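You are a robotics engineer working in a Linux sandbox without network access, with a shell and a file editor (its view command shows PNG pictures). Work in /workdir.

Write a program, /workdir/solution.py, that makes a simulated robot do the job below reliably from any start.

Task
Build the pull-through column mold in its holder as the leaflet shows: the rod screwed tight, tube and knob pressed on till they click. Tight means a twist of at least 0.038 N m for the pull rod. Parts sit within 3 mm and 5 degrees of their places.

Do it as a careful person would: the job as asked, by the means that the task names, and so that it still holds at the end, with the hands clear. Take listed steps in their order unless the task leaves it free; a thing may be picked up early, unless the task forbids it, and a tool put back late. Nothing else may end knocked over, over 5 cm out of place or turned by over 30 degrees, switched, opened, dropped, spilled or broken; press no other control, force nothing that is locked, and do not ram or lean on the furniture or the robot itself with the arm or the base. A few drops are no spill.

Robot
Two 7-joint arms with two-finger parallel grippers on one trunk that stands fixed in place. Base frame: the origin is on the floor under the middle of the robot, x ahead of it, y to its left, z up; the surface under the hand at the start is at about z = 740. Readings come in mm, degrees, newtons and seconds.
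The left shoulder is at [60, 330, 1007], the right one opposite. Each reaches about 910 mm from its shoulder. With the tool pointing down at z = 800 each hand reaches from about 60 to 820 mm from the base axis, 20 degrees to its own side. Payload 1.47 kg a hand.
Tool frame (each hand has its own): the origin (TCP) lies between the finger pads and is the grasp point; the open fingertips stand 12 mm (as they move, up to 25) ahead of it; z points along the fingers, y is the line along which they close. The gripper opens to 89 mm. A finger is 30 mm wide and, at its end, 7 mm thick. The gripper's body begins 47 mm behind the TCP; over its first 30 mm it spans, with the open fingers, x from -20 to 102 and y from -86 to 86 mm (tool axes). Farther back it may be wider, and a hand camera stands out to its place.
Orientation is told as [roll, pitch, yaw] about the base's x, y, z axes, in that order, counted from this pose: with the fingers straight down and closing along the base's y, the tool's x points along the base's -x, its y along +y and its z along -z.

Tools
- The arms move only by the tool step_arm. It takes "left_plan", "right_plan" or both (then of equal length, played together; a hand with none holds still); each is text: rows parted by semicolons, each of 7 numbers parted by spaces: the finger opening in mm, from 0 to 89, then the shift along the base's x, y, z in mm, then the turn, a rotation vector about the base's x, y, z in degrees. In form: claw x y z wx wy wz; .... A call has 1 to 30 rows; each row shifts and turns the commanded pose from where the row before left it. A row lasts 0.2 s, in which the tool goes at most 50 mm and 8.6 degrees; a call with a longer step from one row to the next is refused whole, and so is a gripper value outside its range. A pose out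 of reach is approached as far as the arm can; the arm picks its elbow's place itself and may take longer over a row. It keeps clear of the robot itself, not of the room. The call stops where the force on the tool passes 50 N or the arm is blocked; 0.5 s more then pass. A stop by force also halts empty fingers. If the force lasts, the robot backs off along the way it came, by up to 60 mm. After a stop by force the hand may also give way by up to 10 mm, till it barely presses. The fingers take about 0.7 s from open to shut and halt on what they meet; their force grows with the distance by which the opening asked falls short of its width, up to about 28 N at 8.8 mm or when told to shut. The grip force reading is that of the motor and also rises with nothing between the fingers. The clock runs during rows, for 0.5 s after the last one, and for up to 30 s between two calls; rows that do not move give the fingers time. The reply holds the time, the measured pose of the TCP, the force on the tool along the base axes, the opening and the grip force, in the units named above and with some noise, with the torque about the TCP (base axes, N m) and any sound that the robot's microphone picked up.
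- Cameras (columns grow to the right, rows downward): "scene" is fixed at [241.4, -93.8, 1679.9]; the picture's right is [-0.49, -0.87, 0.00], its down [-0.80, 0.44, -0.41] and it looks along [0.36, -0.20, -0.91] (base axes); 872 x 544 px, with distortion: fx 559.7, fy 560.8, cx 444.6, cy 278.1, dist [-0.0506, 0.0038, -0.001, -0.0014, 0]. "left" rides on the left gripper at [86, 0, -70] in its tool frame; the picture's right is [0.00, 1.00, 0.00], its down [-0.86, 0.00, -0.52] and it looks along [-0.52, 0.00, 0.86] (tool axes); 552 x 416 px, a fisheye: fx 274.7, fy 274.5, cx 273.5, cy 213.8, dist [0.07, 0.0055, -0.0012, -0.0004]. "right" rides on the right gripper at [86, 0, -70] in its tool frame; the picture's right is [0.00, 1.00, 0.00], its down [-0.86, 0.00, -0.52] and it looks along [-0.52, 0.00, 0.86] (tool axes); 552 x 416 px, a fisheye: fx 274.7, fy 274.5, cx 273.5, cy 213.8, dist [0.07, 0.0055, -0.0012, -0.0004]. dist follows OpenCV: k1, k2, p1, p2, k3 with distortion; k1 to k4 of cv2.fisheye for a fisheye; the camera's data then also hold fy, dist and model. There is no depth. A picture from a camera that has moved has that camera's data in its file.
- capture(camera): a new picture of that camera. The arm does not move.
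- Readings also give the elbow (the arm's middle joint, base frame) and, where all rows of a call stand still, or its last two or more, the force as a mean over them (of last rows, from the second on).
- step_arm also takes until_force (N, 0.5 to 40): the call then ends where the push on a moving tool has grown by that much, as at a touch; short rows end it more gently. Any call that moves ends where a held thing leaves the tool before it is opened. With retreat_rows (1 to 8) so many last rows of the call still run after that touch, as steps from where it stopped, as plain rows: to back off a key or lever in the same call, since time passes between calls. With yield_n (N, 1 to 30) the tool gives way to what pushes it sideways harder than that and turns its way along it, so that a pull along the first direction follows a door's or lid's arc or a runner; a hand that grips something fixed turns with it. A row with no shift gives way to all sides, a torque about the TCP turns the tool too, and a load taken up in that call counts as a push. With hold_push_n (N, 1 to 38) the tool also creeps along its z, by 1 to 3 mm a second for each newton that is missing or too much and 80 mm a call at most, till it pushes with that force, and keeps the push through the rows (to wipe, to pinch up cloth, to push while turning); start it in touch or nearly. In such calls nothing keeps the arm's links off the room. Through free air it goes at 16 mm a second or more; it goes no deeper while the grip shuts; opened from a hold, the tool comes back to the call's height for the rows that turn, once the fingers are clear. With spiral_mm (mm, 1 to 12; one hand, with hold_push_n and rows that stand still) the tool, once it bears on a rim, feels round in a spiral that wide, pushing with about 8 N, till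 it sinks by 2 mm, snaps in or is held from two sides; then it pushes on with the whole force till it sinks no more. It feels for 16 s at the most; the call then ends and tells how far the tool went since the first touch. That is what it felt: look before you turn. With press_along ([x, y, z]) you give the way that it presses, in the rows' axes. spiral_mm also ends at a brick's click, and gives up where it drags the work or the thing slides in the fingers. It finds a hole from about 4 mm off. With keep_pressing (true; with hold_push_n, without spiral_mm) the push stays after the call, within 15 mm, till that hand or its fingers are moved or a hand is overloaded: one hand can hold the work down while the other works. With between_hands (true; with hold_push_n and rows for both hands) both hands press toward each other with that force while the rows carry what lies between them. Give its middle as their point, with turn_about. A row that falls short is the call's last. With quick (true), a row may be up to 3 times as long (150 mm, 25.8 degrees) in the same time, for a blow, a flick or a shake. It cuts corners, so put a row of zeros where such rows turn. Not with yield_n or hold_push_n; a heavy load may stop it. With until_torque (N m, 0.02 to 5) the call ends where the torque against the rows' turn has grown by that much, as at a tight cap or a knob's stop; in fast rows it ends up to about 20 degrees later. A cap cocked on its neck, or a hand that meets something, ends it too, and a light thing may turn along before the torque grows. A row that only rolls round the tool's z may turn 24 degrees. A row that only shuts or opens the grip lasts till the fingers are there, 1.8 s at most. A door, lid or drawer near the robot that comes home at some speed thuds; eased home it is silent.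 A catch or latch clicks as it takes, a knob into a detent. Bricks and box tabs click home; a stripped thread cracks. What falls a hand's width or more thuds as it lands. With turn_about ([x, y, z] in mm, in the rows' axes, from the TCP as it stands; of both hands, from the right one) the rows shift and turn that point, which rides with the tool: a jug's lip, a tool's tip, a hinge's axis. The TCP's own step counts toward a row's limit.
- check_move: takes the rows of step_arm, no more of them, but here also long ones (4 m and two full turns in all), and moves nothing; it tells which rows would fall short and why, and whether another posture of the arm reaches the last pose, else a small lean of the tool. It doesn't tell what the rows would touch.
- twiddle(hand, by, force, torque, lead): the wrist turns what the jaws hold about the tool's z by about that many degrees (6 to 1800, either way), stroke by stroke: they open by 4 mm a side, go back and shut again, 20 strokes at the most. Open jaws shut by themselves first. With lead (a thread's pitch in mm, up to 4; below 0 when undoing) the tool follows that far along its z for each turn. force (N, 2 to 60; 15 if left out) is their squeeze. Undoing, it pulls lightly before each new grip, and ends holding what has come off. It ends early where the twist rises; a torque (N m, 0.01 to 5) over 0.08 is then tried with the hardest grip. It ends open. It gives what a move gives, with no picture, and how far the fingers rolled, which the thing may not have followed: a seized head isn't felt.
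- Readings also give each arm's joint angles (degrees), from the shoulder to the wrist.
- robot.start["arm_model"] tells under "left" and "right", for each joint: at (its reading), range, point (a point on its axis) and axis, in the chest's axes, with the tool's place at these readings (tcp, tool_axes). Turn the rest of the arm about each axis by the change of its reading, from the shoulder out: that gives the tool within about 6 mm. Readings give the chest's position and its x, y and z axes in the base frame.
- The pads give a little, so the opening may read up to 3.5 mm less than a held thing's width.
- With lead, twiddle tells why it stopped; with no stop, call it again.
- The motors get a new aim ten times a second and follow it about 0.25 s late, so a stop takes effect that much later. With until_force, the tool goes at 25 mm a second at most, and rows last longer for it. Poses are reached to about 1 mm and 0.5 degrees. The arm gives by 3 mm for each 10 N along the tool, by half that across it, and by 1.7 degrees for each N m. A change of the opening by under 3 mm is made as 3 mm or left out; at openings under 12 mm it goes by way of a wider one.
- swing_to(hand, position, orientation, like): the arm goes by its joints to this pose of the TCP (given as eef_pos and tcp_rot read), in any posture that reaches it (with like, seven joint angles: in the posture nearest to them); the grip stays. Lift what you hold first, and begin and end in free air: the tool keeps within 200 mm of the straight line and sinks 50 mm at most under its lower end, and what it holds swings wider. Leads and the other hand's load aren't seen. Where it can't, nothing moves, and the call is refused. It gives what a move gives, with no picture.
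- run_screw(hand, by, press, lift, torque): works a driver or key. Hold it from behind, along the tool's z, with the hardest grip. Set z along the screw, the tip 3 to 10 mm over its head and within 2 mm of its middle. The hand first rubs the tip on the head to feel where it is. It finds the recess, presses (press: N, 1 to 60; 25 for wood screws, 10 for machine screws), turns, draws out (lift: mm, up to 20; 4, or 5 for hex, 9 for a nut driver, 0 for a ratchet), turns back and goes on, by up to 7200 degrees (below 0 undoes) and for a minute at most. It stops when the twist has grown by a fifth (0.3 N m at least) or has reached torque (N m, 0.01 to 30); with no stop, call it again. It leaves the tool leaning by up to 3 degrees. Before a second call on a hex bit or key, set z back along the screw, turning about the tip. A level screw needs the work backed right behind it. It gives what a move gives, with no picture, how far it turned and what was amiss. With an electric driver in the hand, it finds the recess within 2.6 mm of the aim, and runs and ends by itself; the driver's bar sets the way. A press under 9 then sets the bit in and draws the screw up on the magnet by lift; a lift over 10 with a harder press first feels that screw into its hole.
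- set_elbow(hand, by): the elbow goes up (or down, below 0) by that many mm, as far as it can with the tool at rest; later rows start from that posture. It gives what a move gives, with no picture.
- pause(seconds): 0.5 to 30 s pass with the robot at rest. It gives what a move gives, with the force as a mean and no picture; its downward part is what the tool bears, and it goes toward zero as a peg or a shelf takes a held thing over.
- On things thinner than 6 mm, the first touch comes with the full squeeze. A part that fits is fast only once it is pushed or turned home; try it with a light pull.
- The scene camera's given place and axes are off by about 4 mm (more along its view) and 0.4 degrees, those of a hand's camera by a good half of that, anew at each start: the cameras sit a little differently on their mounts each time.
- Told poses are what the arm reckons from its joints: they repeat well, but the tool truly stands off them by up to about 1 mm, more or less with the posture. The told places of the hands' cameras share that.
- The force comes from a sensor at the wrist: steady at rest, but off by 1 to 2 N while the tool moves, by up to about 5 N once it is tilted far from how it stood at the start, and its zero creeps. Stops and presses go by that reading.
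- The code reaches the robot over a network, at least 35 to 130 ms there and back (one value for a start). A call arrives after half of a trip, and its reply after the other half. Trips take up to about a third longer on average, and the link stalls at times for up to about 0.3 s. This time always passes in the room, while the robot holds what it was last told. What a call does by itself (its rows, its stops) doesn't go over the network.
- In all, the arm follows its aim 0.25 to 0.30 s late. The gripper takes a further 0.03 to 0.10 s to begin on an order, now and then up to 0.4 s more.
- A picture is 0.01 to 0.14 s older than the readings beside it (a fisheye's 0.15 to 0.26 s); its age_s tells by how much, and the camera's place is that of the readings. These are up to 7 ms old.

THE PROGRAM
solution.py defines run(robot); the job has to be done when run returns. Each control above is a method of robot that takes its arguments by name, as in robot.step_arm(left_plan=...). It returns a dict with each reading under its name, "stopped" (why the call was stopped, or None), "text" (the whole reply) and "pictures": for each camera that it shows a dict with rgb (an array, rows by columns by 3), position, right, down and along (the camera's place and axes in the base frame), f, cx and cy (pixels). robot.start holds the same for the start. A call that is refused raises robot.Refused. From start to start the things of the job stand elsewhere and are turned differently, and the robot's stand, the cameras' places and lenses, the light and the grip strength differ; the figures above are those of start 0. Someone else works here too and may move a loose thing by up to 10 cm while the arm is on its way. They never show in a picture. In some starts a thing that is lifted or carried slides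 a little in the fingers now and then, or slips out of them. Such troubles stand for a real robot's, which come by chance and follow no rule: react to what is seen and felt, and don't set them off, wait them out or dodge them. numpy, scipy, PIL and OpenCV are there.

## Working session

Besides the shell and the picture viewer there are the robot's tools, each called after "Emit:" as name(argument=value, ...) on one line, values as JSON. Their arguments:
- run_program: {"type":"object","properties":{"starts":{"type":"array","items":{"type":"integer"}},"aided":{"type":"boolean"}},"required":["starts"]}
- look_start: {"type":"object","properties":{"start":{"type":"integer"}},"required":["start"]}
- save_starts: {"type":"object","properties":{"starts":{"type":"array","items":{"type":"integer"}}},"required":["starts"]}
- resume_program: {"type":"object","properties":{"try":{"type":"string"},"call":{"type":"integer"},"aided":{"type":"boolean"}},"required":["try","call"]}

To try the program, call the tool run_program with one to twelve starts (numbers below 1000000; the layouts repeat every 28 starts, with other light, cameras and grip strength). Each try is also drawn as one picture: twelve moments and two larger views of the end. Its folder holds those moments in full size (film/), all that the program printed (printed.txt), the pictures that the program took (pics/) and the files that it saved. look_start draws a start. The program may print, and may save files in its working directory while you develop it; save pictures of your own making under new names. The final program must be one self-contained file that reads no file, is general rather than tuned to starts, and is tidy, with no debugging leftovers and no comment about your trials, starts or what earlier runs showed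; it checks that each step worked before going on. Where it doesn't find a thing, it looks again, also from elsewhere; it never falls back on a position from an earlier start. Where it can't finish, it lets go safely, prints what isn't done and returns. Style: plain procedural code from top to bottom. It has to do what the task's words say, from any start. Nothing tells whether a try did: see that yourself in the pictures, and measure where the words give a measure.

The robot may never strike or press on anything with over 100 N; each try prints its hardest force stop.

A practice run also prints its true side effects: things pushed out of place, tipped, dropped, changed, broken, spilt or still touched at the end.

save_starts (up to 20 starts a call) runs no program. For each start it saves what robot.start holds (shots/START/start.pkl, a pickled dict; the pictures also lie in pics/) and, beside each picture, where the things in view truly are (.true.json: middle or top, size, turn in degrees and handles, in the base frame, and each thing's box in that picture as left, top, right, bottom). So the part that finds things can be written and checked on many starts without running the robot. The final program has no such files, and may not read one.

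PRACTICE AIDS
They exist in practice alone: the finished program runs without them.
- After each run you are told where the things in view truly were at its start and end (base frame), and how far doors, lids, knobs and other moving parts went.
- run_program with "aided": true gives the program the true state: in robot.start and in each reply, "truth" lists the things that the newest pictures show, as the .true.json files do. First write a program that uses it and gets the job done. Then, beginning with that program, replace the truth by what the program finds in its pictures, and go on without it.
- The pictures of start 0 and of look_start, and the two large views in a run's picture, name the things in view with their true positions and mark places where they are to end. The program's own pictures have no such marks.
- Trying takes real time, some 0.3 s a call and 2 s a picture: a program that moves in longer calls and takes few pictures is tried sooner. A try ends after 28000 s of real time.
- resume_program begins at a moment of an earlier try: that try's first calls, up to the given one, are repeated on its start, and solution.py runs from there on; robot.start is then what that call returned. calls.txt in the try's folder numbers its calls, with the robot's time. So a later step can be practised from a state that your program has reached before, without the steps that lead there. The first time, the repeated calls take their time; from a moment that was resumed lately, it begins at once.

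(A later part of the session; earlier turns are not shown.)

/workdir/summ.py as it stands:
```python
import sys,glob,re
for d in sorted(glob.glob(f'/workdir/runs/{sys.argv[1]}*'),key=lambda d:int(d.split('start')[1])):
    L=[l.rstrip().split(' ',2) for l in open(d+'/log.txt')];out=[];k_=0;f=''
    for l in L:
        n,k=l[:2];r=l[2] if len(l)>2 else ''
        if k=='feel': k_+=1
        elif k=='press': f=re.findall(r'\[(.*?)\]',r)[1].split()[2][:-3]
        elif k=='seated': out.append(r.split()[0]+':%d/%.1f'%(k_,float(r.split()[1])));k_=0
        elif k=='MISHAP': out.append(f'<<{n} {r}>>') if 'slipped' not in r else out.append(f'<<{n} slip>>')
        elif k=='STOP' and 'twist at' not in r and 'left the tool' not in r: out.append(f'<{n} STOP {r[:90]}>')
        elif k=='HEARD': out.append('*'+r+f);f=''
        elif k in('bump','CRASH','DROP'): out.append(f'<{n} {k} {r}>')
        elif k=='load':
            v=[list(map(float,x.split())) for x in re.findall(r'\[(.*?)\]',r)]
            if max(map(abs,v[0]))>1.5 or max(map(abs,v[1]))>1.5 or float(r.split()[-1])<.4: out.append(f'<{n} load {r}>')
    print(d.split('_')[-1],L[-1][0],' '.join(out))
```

```bash
cd /workdir; python summ.py 032 | cut -c1-420; for s in 56 59 61 62 64; do echo $s; grep "gripped cup\|locate cup\|stock cup\|MISHAP.*cup\|bump" runs/032_start$s/log.txt | cut -c1-130; done
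```

```text
start55 342 cup:6/-0.5 screen:4/-0.4 rod:1/-0.8 tube:4/-2.2 *snap31 lid:1/-0.1 cone:4/0.5 knob:1/0.1 *snap16
start56 447 <<41 the fingers did not close on the cup>> <<66 the cup is no longer where it was>> <<95 slip>> cup:1/-0.8 screen:4/-0.3 rod:1/-0.1 *thud <<236 slip>> tube:7/0.7 *snap19 lid:1/2.7 cone:2/-0.1 knob:1/0.3 *snap19
start57 340 cup:1/-0.4 screen:3/0.1 rod:2/-0.3 tube:3/-1.7 *snap2 lid:1/3.7 cone:9/1.4 knob:1/0.3 *snap15
start58 324 <42 load cup [0.07 -0.28 6.93] [-0.00 0.46 0.01] 0.66> cup:3/-1.1 screen:1/0.7 rod:1/-0.4 tube:3/-0.1 *snap29 lid:1/2.4 cone:1/0.6 knob:1/0.2 *snap23
start59 412 <<40 the fingers did not close on the cup>> cup:3/-0.8 screen:1/-0.1 rod:1/-0.0 tube:10/0.4 *snap28 lid:20/4.3 cone:1/0.7 knob:1/0.7 *snap24
start60 356 <<40 slip>> cup:3/-1.1 screen:1/0.2 rod:1/-0.3 <181 load tube [-5.92 -0.15 6.86] [0.01 -1.52 -0.05] 0.80> tube:5/0.6 *snap28 lid:1/2.2 cone:1/-0.1 knob:1/0.1 *snap22
start61 393 <<40 slip>> <68 bump [0.07 -0.49 -5.83] [-0.10 -0.20 -0.20]> <<69 the fingers met something on their way to the cup>> <<99 slip>> screen:1/-0.4 rod:2/-0.1 tube:8/0.1 *snap26 lid:1/1.1 cone:2/-0.1 <357 load knob [-0.69 -0.11 -2.55] [-0.01 0.23 0.00] 0.80> knob:1/-0.6 *snap19
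start62 340 <<39 the cup does not come free>> <<40 slip>> cup:2/-0.8 screen:1/-0.3 rod:1/-0.2 tube:1/-1.6 *snap3 lid:1/3.3 cone:1/0.3 knob:1/0.3 *snap25
start63 326 cup:1/-1.1 screen:3/0.1 rod:1/-0.2 tube:7/0.1 *snap29 lid:1/1.8 cone:1/0.3 knob:1/0.0 *snap11
start64 384 <<40 slip>> <<70 the fingers did not close on the cup>> cup:4/-1.1 screen:4/-0.2 rod:1/-0.2 tube:3/0.3 *snap20 lid:1/2.8 cone:1/-0.1 knob:1/0.7 *snap19
start65 364 <<40 slip>> cup:4/-1.0 <117 load screen [-0.10 -0.03 -0.01] [-0.02 -0.00 0.34] 0.39> screen:4/-0.3 rod:1/-0.0 tube:6/0.1 *snap25 <270 load lid [-0.80 0.01 3.30] [-0.03 -0.30 0.03] 0.88> lid:1/-1.4 cone:1/0.7 knob:1/0.1 *snap20
start66 339 cup:1/-1.0 screen:2/-0.8 rod:1/-0.8 tube:5/-1.1 *snap20 lid:1/1.1 <266 load cone [-3.62 0.05 0.24] [-0.12 -4.72 -0.01] 0.83> cone:8/-0.4 knob:1/-0.1 *snap25
56
32 stock cup (2.31 2.17 0.60) ([464.41 -239.81 752.40] 0.00 69.74)
35 locate cup [-0.06 0.45 -0.15] [0.00 -0.08 -0.12] 0.78 1.91 [0.83]
39 gripped cup 44.00 15.90 [-1.20 -0.30 4.20] [-0.66 0.21 0.95]
41 MISHAP the fingers did not close on the cup
63 stock cup (2.22 2.09 0.59) ([464.89 -238.89 752.40] 0.00 69.59)
66 locate cup [-0.15 -0.67 -0.00] [0.13 0.17 -0.67] 0.10 -0.97 [-0.07]
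66 MISHAP the cup is no longer where it was
87 stock cup (2.39 2.21 0.61) ([535.64 -206.04 752.40] 0.00 65.44)
90 locate cup [0.31 -0.08 -0.27] [0.02 -0.23 0.13] 0.80 2.03 [0.83]
94 gripped cup 49.60 4.00 [0.20 0.70 0.70] [-0.38 -0.01 0.37]
95 MISHAP the cup has slipped from the fingers
116 stock cup (2.41 2.23 0.59) ([536.07 -205.00 752.40] 0.00 65.14)
119 locate cup [-0.62 -0.18 -0.13] [0.00 0.10 0.15] 0.82 2.11 [0.83]
123 gripped cup 47.60 6.10 [-0.70 -0.40 3.20] [0.46 0.32 0.93]
59
31 stock cup (2.32 2.15 0.60) ([586.23 -158.33 752.96] 0.00 81.27)
34 locate cup [-0.15 -0.24 -0.08] [-0.17 -0.16 -0.02] 0.80 2.00 [0.85]
38 gripped cup 47.70 0.00 [0.10 0.20 0.10] [0.16 -0.42 -0.07]
40 MISHAP the fingers did not close on the cup
61 stock cup (2.73 2.54 0.62) ([651.61 -156.97 752.96] 0.00 -7.55)
64 locate cup [-0.22 -0.63 -0.34] [-0.23 -0.31 0.06] 0.90 2.47 [0.83]
68 gripped cup 49.60 5.60 [0.00 0.20 2.70] [0.20 0.04 0.49]
61
31 stock cup (2.25 2.11 0.59) ([435.75 -176.63 752.76] 0.00 53.31)
35 locate cup [-0.06 0.34 -0.41] [0.03 -0.01 0.06] 0.83 2.02 [0.83]
39 gripped cup 50.80 11.10 [0.40 -0.70 0.30] [0.19 0.11 -0.45]
40 MISHAP the cup has slipped from the fingers
61 stock cup (2.15 2.03 0.59) ([435.48 -176.58 752.76] 0.00 53.74)
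64 locate cup [0.47 -0.49 -0.29] [-0.03 -0.20 -0.09] 0.79 1.92 [0.84]
68 bump [0.07 -0.49 -5.83] [-0.10 -0.20 -0.20]
69 MISHAP the fingers met something on their way to the cup
90 stock cup (2.39 2.21 0.56) ([444.33 -95.45 752.76] 0.00 56.72)
93 locate cup [0.78 0.05 -0.33] [-0.26 -0.15 0.15] 0.81 2.03 [0.83]
97 gripped cup 49.70 5.30 [-0.10 0.30 2.40] [-0.06 0.74 1.67]
99 MISHAP the cup has slipped from the fingers
121 stock cup (2.28 2.34 2.04) ([588.02 -278.75 760.79] 0.34 -0.10)
62
31 stock cup (2.52 2.36 0.60) ([671.00 -442.61 752.36] 0.00 60.54)
34 locate cup [0.24 0.18 -0.16] [0.15 -0.16 -0.31] 0.83 2.17 [0.84]
38 gripped cup 48.40 5.60 [0.00 -0.10 -0.20] [0.29 0.16 -1.10]
39 MISHAP the cup does not come free
40 MISHAP the cup has slipped from the fingers
61 stock cup (2.16 2.01 0.57) ([671.15 -442.79 752.36] 0.00 60.08)
64 locate cup [0.06 0.08 -0.18] [0.08 -0.31 0.00] 0.83 2.14 [0.84]
68 gripped cup 49.10 4.00 [1.70 -0.40 2.10] [-0.34 0.25 0.92]
64
31 stock cup (2.35 2.16 0.58) ([337.10 -264.19 752.48] 0.00 70.69)
35 locate cup [-0.47 0.54 -0.17] [-0.04 0.15 -0.07] 0.88 2.22 [0.84]
39 gripped cup 48.80 8.00 [-0.70 -0.60 4.00] [-4.18 0.05 1.99]
40 MISHAP the cup has slipped from the fingers
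61 stock cup (2.22 2.04 0.66) ([336.17 -264.53 752.48] 0.00 70.50)
64 locate cup [0.08 0.42 -0.24] [-0.01 -0.00 0.39] 0.83 1.96 [0.83]
68 gripped cup 47.70 0.00 [-0.20 -0.50 -0.10] [-4.98 0.03 1.65]
70 MISHAP the fingers did not close on the cup
91 stock cup (2.43 2.26 0.55) ([370.71 -314.04 752.48] 0.00 72.46)
94 locate cup [0.20 -0.24 -0.28] [-0.48 -0.09 0.22] 0.83 2.05 [0.85]
98 gripped cup 48.80 5.50 [-1.00 -0.20 4.10] [-0.81 0.03 0.41]
```

```bash
cd /workdir && ls && wc -l v.py p.py t.py && cat fin.sh mk.sh
```

```text
cam.py
chaos.py
dev.py
dims.py
e1.py
e10.py
e11.py
e12.py
e13.py
e14.py
e2.py
e3.py
e4.py
e5.py
e6.py
e7.py
e8.py
e9.py
ed.py
fin.sh
fit0.py
g1.py
g2.py
g3.py
g4.py
g5.py
g6.py
g7.py
g8.py
h1.py
h10.py
h11.py
h12.py
h2.py
h3.py
h4.py
h5.py
h6.py
h7.py
h8.py
h9.py
k1.py
k2.py
k3.py
k4.py
k5.py
k6.py
k7.py
k8.py
k9.py
lib0.py
lib1.py
m1.py
m10.py
m11.py
m12.py
m2.py
m3.py
m4.py
m5.py
m6.py
m7.py
m8.py
m9.py
mk.sh
mont.py
n1.py
n10.py
n11.py
n12.py
n13.py
n2.py
n3.py
n4.py
n5.py
n6.py
n7.py
n8.py
n9.py
off.py
p.py
pics
q1.py
q10.py
q11.py
q12.py
q13.py
q2.py
q3.py
q4.py
q5.py
q6.py
q7.py
q8.py
q9.py
r1.py
r10.py
r11.py
r12.py
r13.py
r14.py
r15.py
r2.py
r3.py
r4.py
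r5.py
r6.py
r7.py
r8.py
r9.py
rep.py
res.py
runs
shots
show.sh
solution.py
start0
summ.py
t.py
v.py
w
x1.py
  654 v.py
  269 p.py
  525 t.py
 1448 total
#!/bin/bash
cat /workdir/v.py /workdir/p.py /workdir/t.py | grep -v '^ *trace(' > /workdir/solution.py
#!/bin/bash
cat "$@" > /workdir/solution.py
```

```bash
cd /workdir && cat t.py
```

```text
# ---------------------------------------------------------------- moving and looking

def note(reply):
    """Keep the readings of a reply, and tell why its call was stopped."""
    turn = Rotation.from_euler("xyz", reply["right_tcp_rot"], degrees=True).as_rotvec(degrees=True)
    now.tool = frame(reply["right_eef_pos"], turn) @ DOWN
    now.opening, now.squeeze = reply["right_opening"], reply["right_grip_force"]
    now.force = np.array(reply["right_contact_force"], float)
    now.heard = reply.get("heard") or now.heard
    return reply["stopped"]


def holding():
    return abs(now.opening - now.grip.held) < 3 and now.squeeze > 2.5


def send(rows, **options):
    """Play rows with the right hand; tells whether they were stopped."""
    stopped = None
    while rows and not stopped:
        stopped = note(now.robot.step_arm(right_plan=";".join(rows[:30]), **options))
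        rows = rows[30:]
    if stopped:
        now.aim = now.tool
    if now.load and not holding():
        name, now.load = now.load, None
        raise Mishap(f"the {name} has slipped from the fingers")
    return bool(stopped)


def move(*goals, step=45, pressing=False, **options):
    """Move the tool through some poses, and learn how far it falls short; tells whether it was stopped."""
    rows = [" ".join(f"{number:.3f}" for number in (now.claw, *(end - start)[:3, 3], *turn_of(end @ inv(start))))
            for start, end in itertools.pairwise(path_through([now.aim, *goals], step))]
    now.aim = goals[-1]
    stopped = send(rows, **options)
    if not stopped and not pressing:
        aim, reached = numbers_of(now.aim), numbers_of(now.tool)
        aim += (reached - aim) * (0.25 if norm(reached - aim) < 2.5 else 1)
        now.aim = hand_pose(aim[:3], aim[3], aim[4:])
    return stopped


def set_claw(opening, gently=False):
    """Open or shut the fingers, in steps if gently."""
    if opening != now.claw:
        now.claw = opening
        send([f"{opening + more:.1f} 0 0 0 0 0 0" for more in ((12, 8, 4, 0, 0) if gently else [0])])


def travel(goal):
    """Take the hand to a pose in free air."""
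    if move(*route(goal), goal):
        raise Mishap("the hand was stopped on its way")
    for _ in range(2):
        if norm((now.tool - goal)[:3]) > 1.5:
            move(goal)
    if norm((now.tool - goal)[:3]) > 4:
        raise Mishap("the hand did not get where it should")


def creep(goal, force, step=5):
    """Move the tool in a line, but not against something; tells whether it got there."""
    return not (move(goal, step=step, until_force=force) and move(goal, step=1, until_force=force))


def withdraw(goal):
    """Take the hand away from what it touches."""
    if all(move(goal, step=8) for _ in range(3)):
        raise Mishap("the hand does not come free")


def look():
    """A picture from the hand at rest."""
    note(now.robot.pause(seconds=0.5))
    view = dict(now.robot.capture(camera="right")["pictures"]["right"], tool=now.tool, opening=now.opening)
    if now.wood is not None:
        develop(view, 2 if now.load else 5)
    return view


def look_from(tools):
    """A picture from each of some tool poses."""
    views = []
    for tool in tools:
        travel(tool)
        views.append(look())
    return views


def survey(shift=0):
    """Pictures of the whole table from above."""
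    places = [(480, -560), (480, -330), (480, -100), (690, -100), (690, -330), (690, -560)]
    return look_from(hand_pose((x - abs(shift), y + shift, now.table + 300), 180 + shift / 2, (0, -15))
                     for x, y in places)


def swing_to_rest(hand):
    """Bring a hand to its resting place, with the elbow up and the wrist in the middle of its range."""
    note(now.robot.swing_to(hand=hand, position=REST[hand], orientation=[0, 0, 180], like=[0, 0, 0, 100, 0, 90, 0]))
    now.aim = now.tool


def get_ready(robot):
    """Start knowing nothing but the robot's readings and about where its camera sits."""
    now.robot, now.heard, now.claw, now.load, now.wood = robot, "", WIDE, None, None
    now.table, now.poses, now.built, now.clutter = 740, {}, [], np.zeros((0, 3))
    note(robot.start)
    picture = robot.start["pictures"]["right"]
    axes = Rotation.from_matrix(np.transpose([picture[key] for key in ("right", "down", "along")]))
    now.mount = inv(now.tool) @ frame(picture["position"], axes.as_rotvec(degrees=True))
    now.aim = now.tool


def spread_arms():
    """Raise both hands, then bring the left one out of the way and the right one into its working posture."""
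    reply = now.robot.pause(seconds=0.5)
    rises = {hand: max(REST["right"][2] - reply[f"{hand}_eef_pos"][2], 0) for hand in REST}
    now.robot.step_arm(**{f"{hand}_plan": ";".join([f"{WIDE} 0 0 {rises[hand] / 8:.1f} 0 0 0"] * 8) for hand in REST})
    for hand in REST:
        swing_to_rest(hand)


def find_holder(shift):
    """Find the holder and calibrate the camera on it; returns all pictures taken."""
    spread_arms()
    views = survey(shift)
    now.wood = wood_colour(views)
    for view in views:
        develop(view, 12)
    holder, sure = search("holder", views, table_cells(views)[1])
    if sure < SURE:
        raise Mishap("the holder is not to be seen")
    views += look_from(hand_pose(holder[:3, 3] + (-15, 0, 205), yaw) for yaw in (90, 180, 270))
    now.poses["holder"] = holder
    if min(calibrate(views) for _ in range(2)) < 0.45:
        del now.poses["holder"]
        raise Mishap("the pictures of the holder do not agree")
    for view in views:
        develop(view)
    now.poses["holder"] = fit("holder", now.poses["holder"], views[-3:], (2, 2, 2, 0.001, 0.001, 1))[0]
    now.table = now.poses["holder"][2, 3]
    trace("holder", now.poses["holder"][:3, 3], yaw_of(now.poses["holder"]))
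    return views


def near_seat(name, views):
    """The pose in which the pictures show a part in its seat or on a rim above it, and how sure that is."""
    heights = {0, -HOME.get(name, 0), *(rim.depth for rim in RIMS[name])} - {-1}
    fits = [fit(name, raised(seat_pose(name), height), views, (1, 1, 1, 1, 1, 1), reaches=(4, 3, 2, 1.5))
            for height in heights]
    pose, share, _ = max(fits, key=lambda result: result[1])
    trace("near_seat", name, (inv(seat_pose(name)) @ pose)[:3, 3], turn_of(inv(seat_pose(name)) @ pose), [f[1] for f in fits], _, overlap(name, pose, views, np.zeros((1, 3))))
    return pose, 2.3 * share if name == "rod" else share + overlap(name, pose, views, np.zeros((1, 3)))[0] + 0.3


def find(name, views, floor, thorough):
    """The likeliest pose of a thing, or None, and how sure that is."""
    finds = [rod_in_block(views) if name == "rod" else search(name, views, floor)]
    if thorough and name in ORDER:
        finds.append(rod_fallen(views, floor) if name == "rod" else search_askew(name, views, floor))
    if name == ORDER[len(now.built)]:
        finds.append(near_seat(name, views))
    pose, sure = max(finds, key=lambda result: result[1])
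    trace("stock", name, [f[1] for f in finds], pose is not None and (middle_of(name, pose), tilt_of(pose), yaw_of(pose)))
    return flipped(name, pose) if name in EITHER_WAY_UP and sure and pose[2, 2] < 0 else pose, sure


def take_stock(views):
    """Check the column, find the block and the loose parts, the plain cases first, and map everything else."""
    now.poses = {name: now.poses[name] for name in ("holder", *now.built)}
    while now.built and near_seat(now.built[-1], views)[1] < 0.9 * SURE:
        del now.poses[now.built.pop()]
    table, floor = table_cells(views)
    loose = [name for name in ("screen", "cup", "lid", "knob", "tube", "block", "cone", "rod") if name not in now.built]
    for thorough in (False, True):
        for name in loose:
            if name not in now.poses and (thorough or name != ORDER[len(now.built)]):
                pose, sure = find(name, views, floor, thorough)
                if sure > SURE * (1 if thorough else 1.25):
                    now.poses[name] = pose
    map_clutter(views, table)


def inspect(name):
    """Look at a part in the column from three sides."""
    top = apply(seat_pose(name), 2 * MODEL[name]["middle"])
    place = (*top[:2], max(top[2] + 60, top_of_column() + 30))
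    yaws = (245, 180, 115) if numbers_of(now.aim)[3] > 180 else (115, 180, 245)
    tools = [hand_pose(place, yaw) for yaw in yaws]
    while min(clearance(hand_boxes(WIDE), tool, obstacles()) for tool in tools) < 12:
        tools = [raised(tool, 20) for tool in tools]
    set_claw(WIDE)
    now.poses[name], sure = near_seat(name, look_from(tools))
    if sure < SURE:
        del now.poses[name]
        raise Mishap(f"the {name} is not to be seen in its seat")


def height_over_seat(name, pose):
    """How high a part stands over its seat, or infinity if it is beside it or askew."""
    off = inv(seat_pose(name)) @ pose
    return off[2, 3] if norm(middle_of(name, off)[:2]) < 2.5 and tilt_of(off) < 4 else np.inf


# ---------------------------------------------------------------- handling the parts

def locate(name):
    """Look at a part from where the hand is; returns how it lies off the pose it was thought to have."""
    view, before = look(), now.poses[name]
    pose, share, _ = fit(name, before, [view], (3, 3, 0.3, 0.7, 0.7, 3))
    trace("locate", name, middle_of(name, pose) - middle_of(name, before), turn_of(pose @ inv(before)), share, _, overlap(name, pose, [view], np.zeros((1, 3))))
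    if share < 0.35:
        raise Mishap(f"the {name} is no longer where it was")
    now.poses[name] = pose
    return pose @ inv(before)


def reach_for(name, tool, opening):
    """Bring the open fingers round a part; returns the tool's pose."""
    set_claw(WIDE)
    travel(backed(tool))
    tool = locate(name) @ tool
    set_claw(opening)
    move(backed(tool, STAND_OFF - 10))
    if not creep(tool, 4):
        trace("bump", (inv(tool) @ now.tool)[:3, 3], now.force)
        move(backed(tool), step=10)
        raise Mishap(f"the fingers met something on their way to the {name}")
    return tool


def pick_up(plan):
    """Grip a part as planned and lift it."""
    name, now.grip, now.heard = plan.name, plan.grip, ""
    now.poses[name] = plan.start
    reach_for(name, plan.take, plan.opening)
    pose = now.poses[name]
    set_claw(plan.grip.asked, gently=plan.grip.asked > 0)
    trace("gripped", name, now.opening, now.squeeze, now.force, (inv(now.tool) @ pose @ frame(plan.hold[:3, 3] * UP))[:3, 3])
    if not holding():
        set_claw(plan.opening)
        move(backed(now.aim), step=10)
        raise Mishap(f"the fingers did not close on the {name}")
    now.load, now.held, now.taken = name, inv(now.tool) @ pose, (now.tool, plan.opening)
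    del now.poses[name]
    lift = 45
    if norm((middle_of(name, pose) - seat_pose("cup")[:3, 3])[:2]) < 30:
        lift = max(lift, top_of_column() + 25 - apply(pose, MODEL[name]["corners"])[:, 2].min())
    if move(raised(now.aim, lift), step=5, until_force=15):
        raise Mishap(f"the {name} does not come free")


def squeezed(pose):
    """The pose of the part in the fingers, with the narrowing that the grip gives a soft one."""
    narrow = np.diag([1, now.grip.held / now.grip.width if now.grip.asked else 1, 1, 1])
    return now.tool @ narrow @ inv(now.tool) @ pose


def slid_pose(view, start, fitted):
    """The pose into which the part in the fingers has slid, if the picture fits that far better than another one."""
    name, axes = now.load, now.tool[:3, :3]
    spins = range(-21, 22, 3) if name == "screen" else [0]
    turns = grid(np.arange(-10, 11) * 85 / norm(MODEL[name]["half"]), spins)
    poses = [turned(name, start @ frame(turn=spin * UP), pitch * axes[:, 1]) for pitch, spin in turns]
    shifts = grid(range(-15, 16), [0], range(-12, 21)) @ axes.T
    pads = apply(now.tool, (fingertip(now.opening) - 10) * UP)
    slides = (np.array([apply(pose @ inv(start), pads) for pose in poses])[:, None] + shifts - pads) @ axes
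    doubt = norm(slides * (3, 0, 0.5), axis=2) + (10 * turns.any(1) + (norm(turns, axis=1) / 4) ** 2)[:, None]
    scores = likeness(name, poses, view, shifts) - doubt
    pose, shift = np.unravel_index(scores.argmax(), scores.shape)
    unmoved = likeness(name, [start, fitted], view, np.zeros((1, 3))).max()
    trace("slid?", name, unmoved, scores.max(), slides[pose, shift], turns[pose])
    return frame(shifts[shift]) @ poses[pose] if scores.max() > unmoved + 5 + 0.2 * abs(unmoved) else None


def sight_load(view):
    """Measure the part in the fingers; tells whether it has slid in them."""
    name, start = now.load, squeezed(now.tool @ now.held)
    axes = np.eye(4)
    axes[:3, :3] = np.c_[np.cross(now.tool[:3, 1], start[:3, 2]), now.tool[:3, 1], start[:3, 2]]
    leeway = (0.5, 0.2, 0.3, 0.15, 0.15, 1 if name == "screen" else 0.15)
    pose, share, _ = fit(name, start, [view], leeway, axes)
    guess, slid = slid_pose(view, start, pose), False
    if guess is not None:
        leeway = np.add(leeway, (0.5, 0, 0.5, 0, 20 / MODEL[name]["half"][2], 0))
        other, more, _ = fit(name, guess, [view], leeway, axes, reaches=(3, 2, 1.5, 1.5))
        pose, slid = (other, True) if more > share - 0.05 else (pose, False)
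    held = inv(now.tool) @ pose @ inv(start) @ now.tool @ now.held
    trace("load", name, (held - now.held)[:3, 3], turn_of(held @ inv(now.held)), more if slid else share)
    now.held = held
    return slid


def sight_rim(view, rim):
    """Measure the part in the fingers and the rim that it has to pass in one picture, so that their errors cancel."""
    name, base = now.load, rim.base
    load, below = now.tool @ now.held, now.poses[base]
    pivot = frame(middle_of(name, load) - now.tool[:3, 3]) @ now.tool
    centre = apply(below, rim.height * UP)

    def moved(numbers):
        return (pivot @ frame(numbers[:3], numbers[3:6]) @ inv(pivot),
                frame(centre + (*numbers[6:8], 0), numbers[8:]) @ frame(-centre) @ below)

    def poses_for(numbers):
        shift, pose = moved(numbers)
        return to_camera(view) @ np.array([shift @ squeezed(load), pose])

    others = {other: pose for other, pose in now.poses.items() if other != base}
    items = [(view, name, now.poses), (view, base, {**others, name: squeezed(load)})]
    leeway = (0.2, 0.1, 0.3, 0.05, 0.05, 0.05, 0.15, 0.15, 0.03, 0.03, 0.2)
    numbers, lengths = align(items, poses_for, leeway, (5, 3, 2, 1.5, 1.5))
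    trace("rim", base, numbers, lengths[:, 0] / (lengths.sum(1) + 1))
    if lengths[1, 0] > 0.4 * lengths[1].sum():
        shift, now.poses[base] = moved(numbers)
        now.held = inv(now.tool) @ shift @ load


def tool_for(goal, tool):
    """The tool's pose, near a given one, in which the part in the fingers has a pose or one just like it."""
    turn = yaw_of(inv(goal) @ tool @ now.held)
    return goal @ frame(turn=(0, 0, turn if now.load in ROUND else 90 * round(turn / 90))) @ inv(now.held)


def let_go(opening):
    """Open the fingers and draw them back."""
    name, now.load = now.load, None
    now.poses[name] = now.tool @ now.held
    set_claw(opening)
    move(backed(now.aim), step=15)


def set_down(goal, tool, opening):
    """Put the part in the fingers on the table in some pose, with the tool about in another."""
    travel(raised(tool_for(goal, tool), 35))
    sight_load(look())
    tool = tool_for(goal, tool)
    move(raised(tool, 12), step=5)
    creep(raised(tool, -5), 3, 1)
    let_go(opening)


def likeliest_seat(misses):
    """Where a seat most likely lies (x, y, yaw), after the part has stopped short of it at some places and heights.

    On a rim's chamfer it stops the higher, the farther off it is.
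    """
    span, round_part = np.arange(-15, 16) / 5, now.load in ROUND
    seats = grid(span, span, [0] if round_part else span[9:22:2])
    chance = np.exp(-((seats / (1, 1, 0.5)) ** 2).sum(1) / 2)
    if misses:
        off = np.abs(seats[:, None] - np.array(misses)[:, :3])
        away = norm(off[..., :2], axis=2) if round_part else off[..., :2].max(2) + off[..., 2] / 2
        chance *= (1 - 0.7 * np.exp(-(away / 0.6) ** 2)).prod(1)
        levels = [np.array(misses)[:, 3] - np.minimum(away, chamfer) for chamfer in (0, 1.5, 3)]
        chance *= sum((1 / (1 + ((level.T - level.mean(1)) / 0.4) ** 2)).prod(0) for level in levels)
    return seats[chance.argmax()]


def pass_rim(rim, misses):
    """Try the part in the fingers on a rim a few times, lightly, till it sinks past it."""
    name, seat, depth = now.load, seat_pose(now.load, rim), rim.depth
    for _ in range(5):
        x, y, yaw = likeliest_seat(misses)
        tool = tool_for(seat @ frame((x, y, 0), (0, 0, yaw)), now.tool)
        if min(clearance(hand_boxes(now.opening), tool, obstacles(rim.base)), 50 * (1.1 - strain(tool))) < 0.1:
            raise Mishap(f"the {name} has slid too far in the fingers")
        height = (now.tool @ now.held - seat)[2, 3]
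        move(raised(now.aim, 2), raised(tool, height + 2))
        if height > depth + 55:
            creep(raised(tool, depth + 15), 3)
            return
        if height > depth + 6:
            move(raised(tool, depth + 4), step=3, until_force=3)
        touched = move(raised(tool, -6), step=1, until_force=3)
        off = inv(seat) @ now.tool @ now.held
        height = off[2, 3]
        trace("feel", name, (x, y, yaw), (*off[:2, 3], (yaw_of(off) + 45) % 90 - 45, height), now.force)
        if not touched:  # it went down beside its seat
            move(raised(now.aim, depth + 30), step=10)
        elif name == "rod" and height > depth + 3:  # it has slid down in the fingers
            now.held = inv(now.tool) @ raised(now.tool @ now.held, depth - height)
        else:
            misses.append((*off[:2, 3], (yaw_of(off) + 45) % 90 - 45, height))
        if not rim.past < height < depth + 3:
            return


def feel_in(tool):
    """Bring the part in the fingers into its seat, with the tool about in some pose."""
    name, misses, last = now.load, [], None
    travel(raised(tool_for(seat_pose(name), tool), top_of_column() + 25 - seat_pose(name)[2, 3]))
    for _ in range(16):
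        view = look()
        slid = sight_load(view)
        height = (now.tool @ now.held - seat_pose(name))[2, 3]
        if height < RIMS[name][-1].past:
            trace("seated", name, height, now.force)
            return
        rim = RIMS[name][0 if height > RIMS[name][0].depth - 8 else -1]
        if slid or rim != last or not 0 < len(misses) < 30:
            misses, last = [], rim
            sight_rim(view, rim)
        pass_rim(rim, misses)
    raise Mishap(f"the {name} does not go into its seat")


def bring(name):
    """Bring a part into its seat."""
    for _ in range(5):
        if name not in now.poses or name != ORDER[len(now.built)]:
            raise Mishap(f"the {name} or its seat is not to be seen")
        if height_over_seat(name, now.poses[name]) < 2:
            return
        plan, to_seat = next_move(name)
        pick_up(plan)
        if to_seat:
            feel_in(plan.put)
            let_go(plan.release)
            inspect(name)
        else:
            set_down(plan.goal, plan.put, plan.release)
            set_claw(WIDE)
            take_stock(survey())
    raise Mishap(f"the {name} does not stay in its seat")


def screw_tight():
    """Turn the rod into the screen's hub till it resists well over the twist asked for."""
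    top = apply(now.poses["rod"], 155 * UP)
    reach_for("rod", hand_pose(top + (fingertip(8) - 30) * UP), 24)
    for _ in range(6):
        reply = now.robot.twiddle(hand="right", by=1800, lead=1, torque=0.06)
        tight = "twist" in (note(reply) or "") and abs(reply["fingers rolled"]) < 120
        trace("twiddle", reply["stopped"], reply["fingers rolled"], numbers_of(now.tool))
        if tight:
            break
    now.aim, now.claw = now.tool, now.opening
    set_claw(24)
    move(backed(now.aim), step=15)
    inspect("rod")
    if not tight or height_over_seat("rod", now.poses["rod"]) > 2 - HOME["rod"]:
        raise Mishap("the rod is not screwed tight")


def press_home(name):
    """Press on a part with the fingertips, step by step and without drifting aside, till it clicks.

    On the tube they lie across two corners, since they would slip off a wall.
    """
    pose = now.poses[name]
    opening, yaw = (44, 135 + yaw_of(pose) % 90) if name == "tube" else (0, 180)
    tool = hand_pose(apply(pose, 2 * MODEL[name]["middle"]) + fingertip(opening) * UP, yaw)
    travel(raised(tool, STAND_OFF))
    set_claw(opening)
    move(raised(tool, 5), step=10)
    move(raised(tool, -5), step=1, until_force=3)
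    start, aim, rest = numbers_of(now.tool), numbers_of(now.aim), now.aim
    for _ in range(21):
        drift = numbers_of(now.tool) - start
        trace("press", name, drift, now.force, now.opening, now.heard)
        home = "snap" in now.heard or now.force[2] > 39
        if home or norm(drift[:3]) > 6:
            break
        aim += (*(0.2 * now.force[:2]), -2, 0, 0, 0) - drift * (0.5, 0.5, 0, 0, 0.7, 0.7)
        move(hand_pose(aim[:3], aim[3], aim[4:]), pressing=True)
    withdraw(raised(rest, STAND_OFF))
    inspect(name)
    if not home or height_over_seat(name, now.poses[name]) > 2:
        raise Mishap(f"the {name} has not clicked home")


def install(name):
    """One step of the leaflet."""
    bring(name)
    if name == "rod":
        screw_tight()
    elif name in HOME and "snap" not in now.heard:
        press_home(name)
    now.poses[name] = raised(now.poses[name], -height_over_seat(name, now.poses[name]) - HOME.get(name, 0))
    now.built.append(name)


def recover():
    """Bring the hand to rest, empty; a part still in it goes back to where it was taken."""
    if now.load:
        tool, opening = now.taken
        move(raised(now.aim, max(top_of_column() + 25 - (now.tool @ now.held)[2, 3], 0)), step=10)
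        move(*route(raised(tool, 45)), raised(tool, 45))
        creep(raised(now.aim, tool[2, 3] - now.aim[2, 3] - 10), 3, 2)
        let_go(opening)
    set_claw(WIDE)
    if move(*route(hand_pose(REST["right"])), hand_pose(REST["right"])):
        raise Mishap("the hand was stopped on its way")
    swing_to_rest("right")


def run(robot):
    """Build the mold step by step; after a mishap, look at the whole table anew and take the step up again."""
    get_ready(robot)
    attempts = [0] * len(ORDER)
    while (step := len(now.built)) < len(ORDER) and attempts[step] < 8:
        shift = (0, 0, 50, -50)[attempts[step] % 4]
        try:
            if "holder" not in now.poses:
                take_stock(find_holder(shift))
            elif attempts[step]:
                recover()
                take_stock(survey(shift))
            install(ORDER[len(now.built)])
        except (Mishap, robot.Refused) as mishap:
            print(f"Mishap: {mishap}.")
            trace("MISHAP", mishap)
        attempts[step] += 1
    try:
        recover()
    except (Mishap, robot.Refused) as mishap:
        print(f"Mishap: {mishap}.")
    if len(now.built) < len(ORDER):
        print("Not in place:", ", ".join(ORDER[len(now.built):]))
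    else:
        print("The column mold is built.")
```

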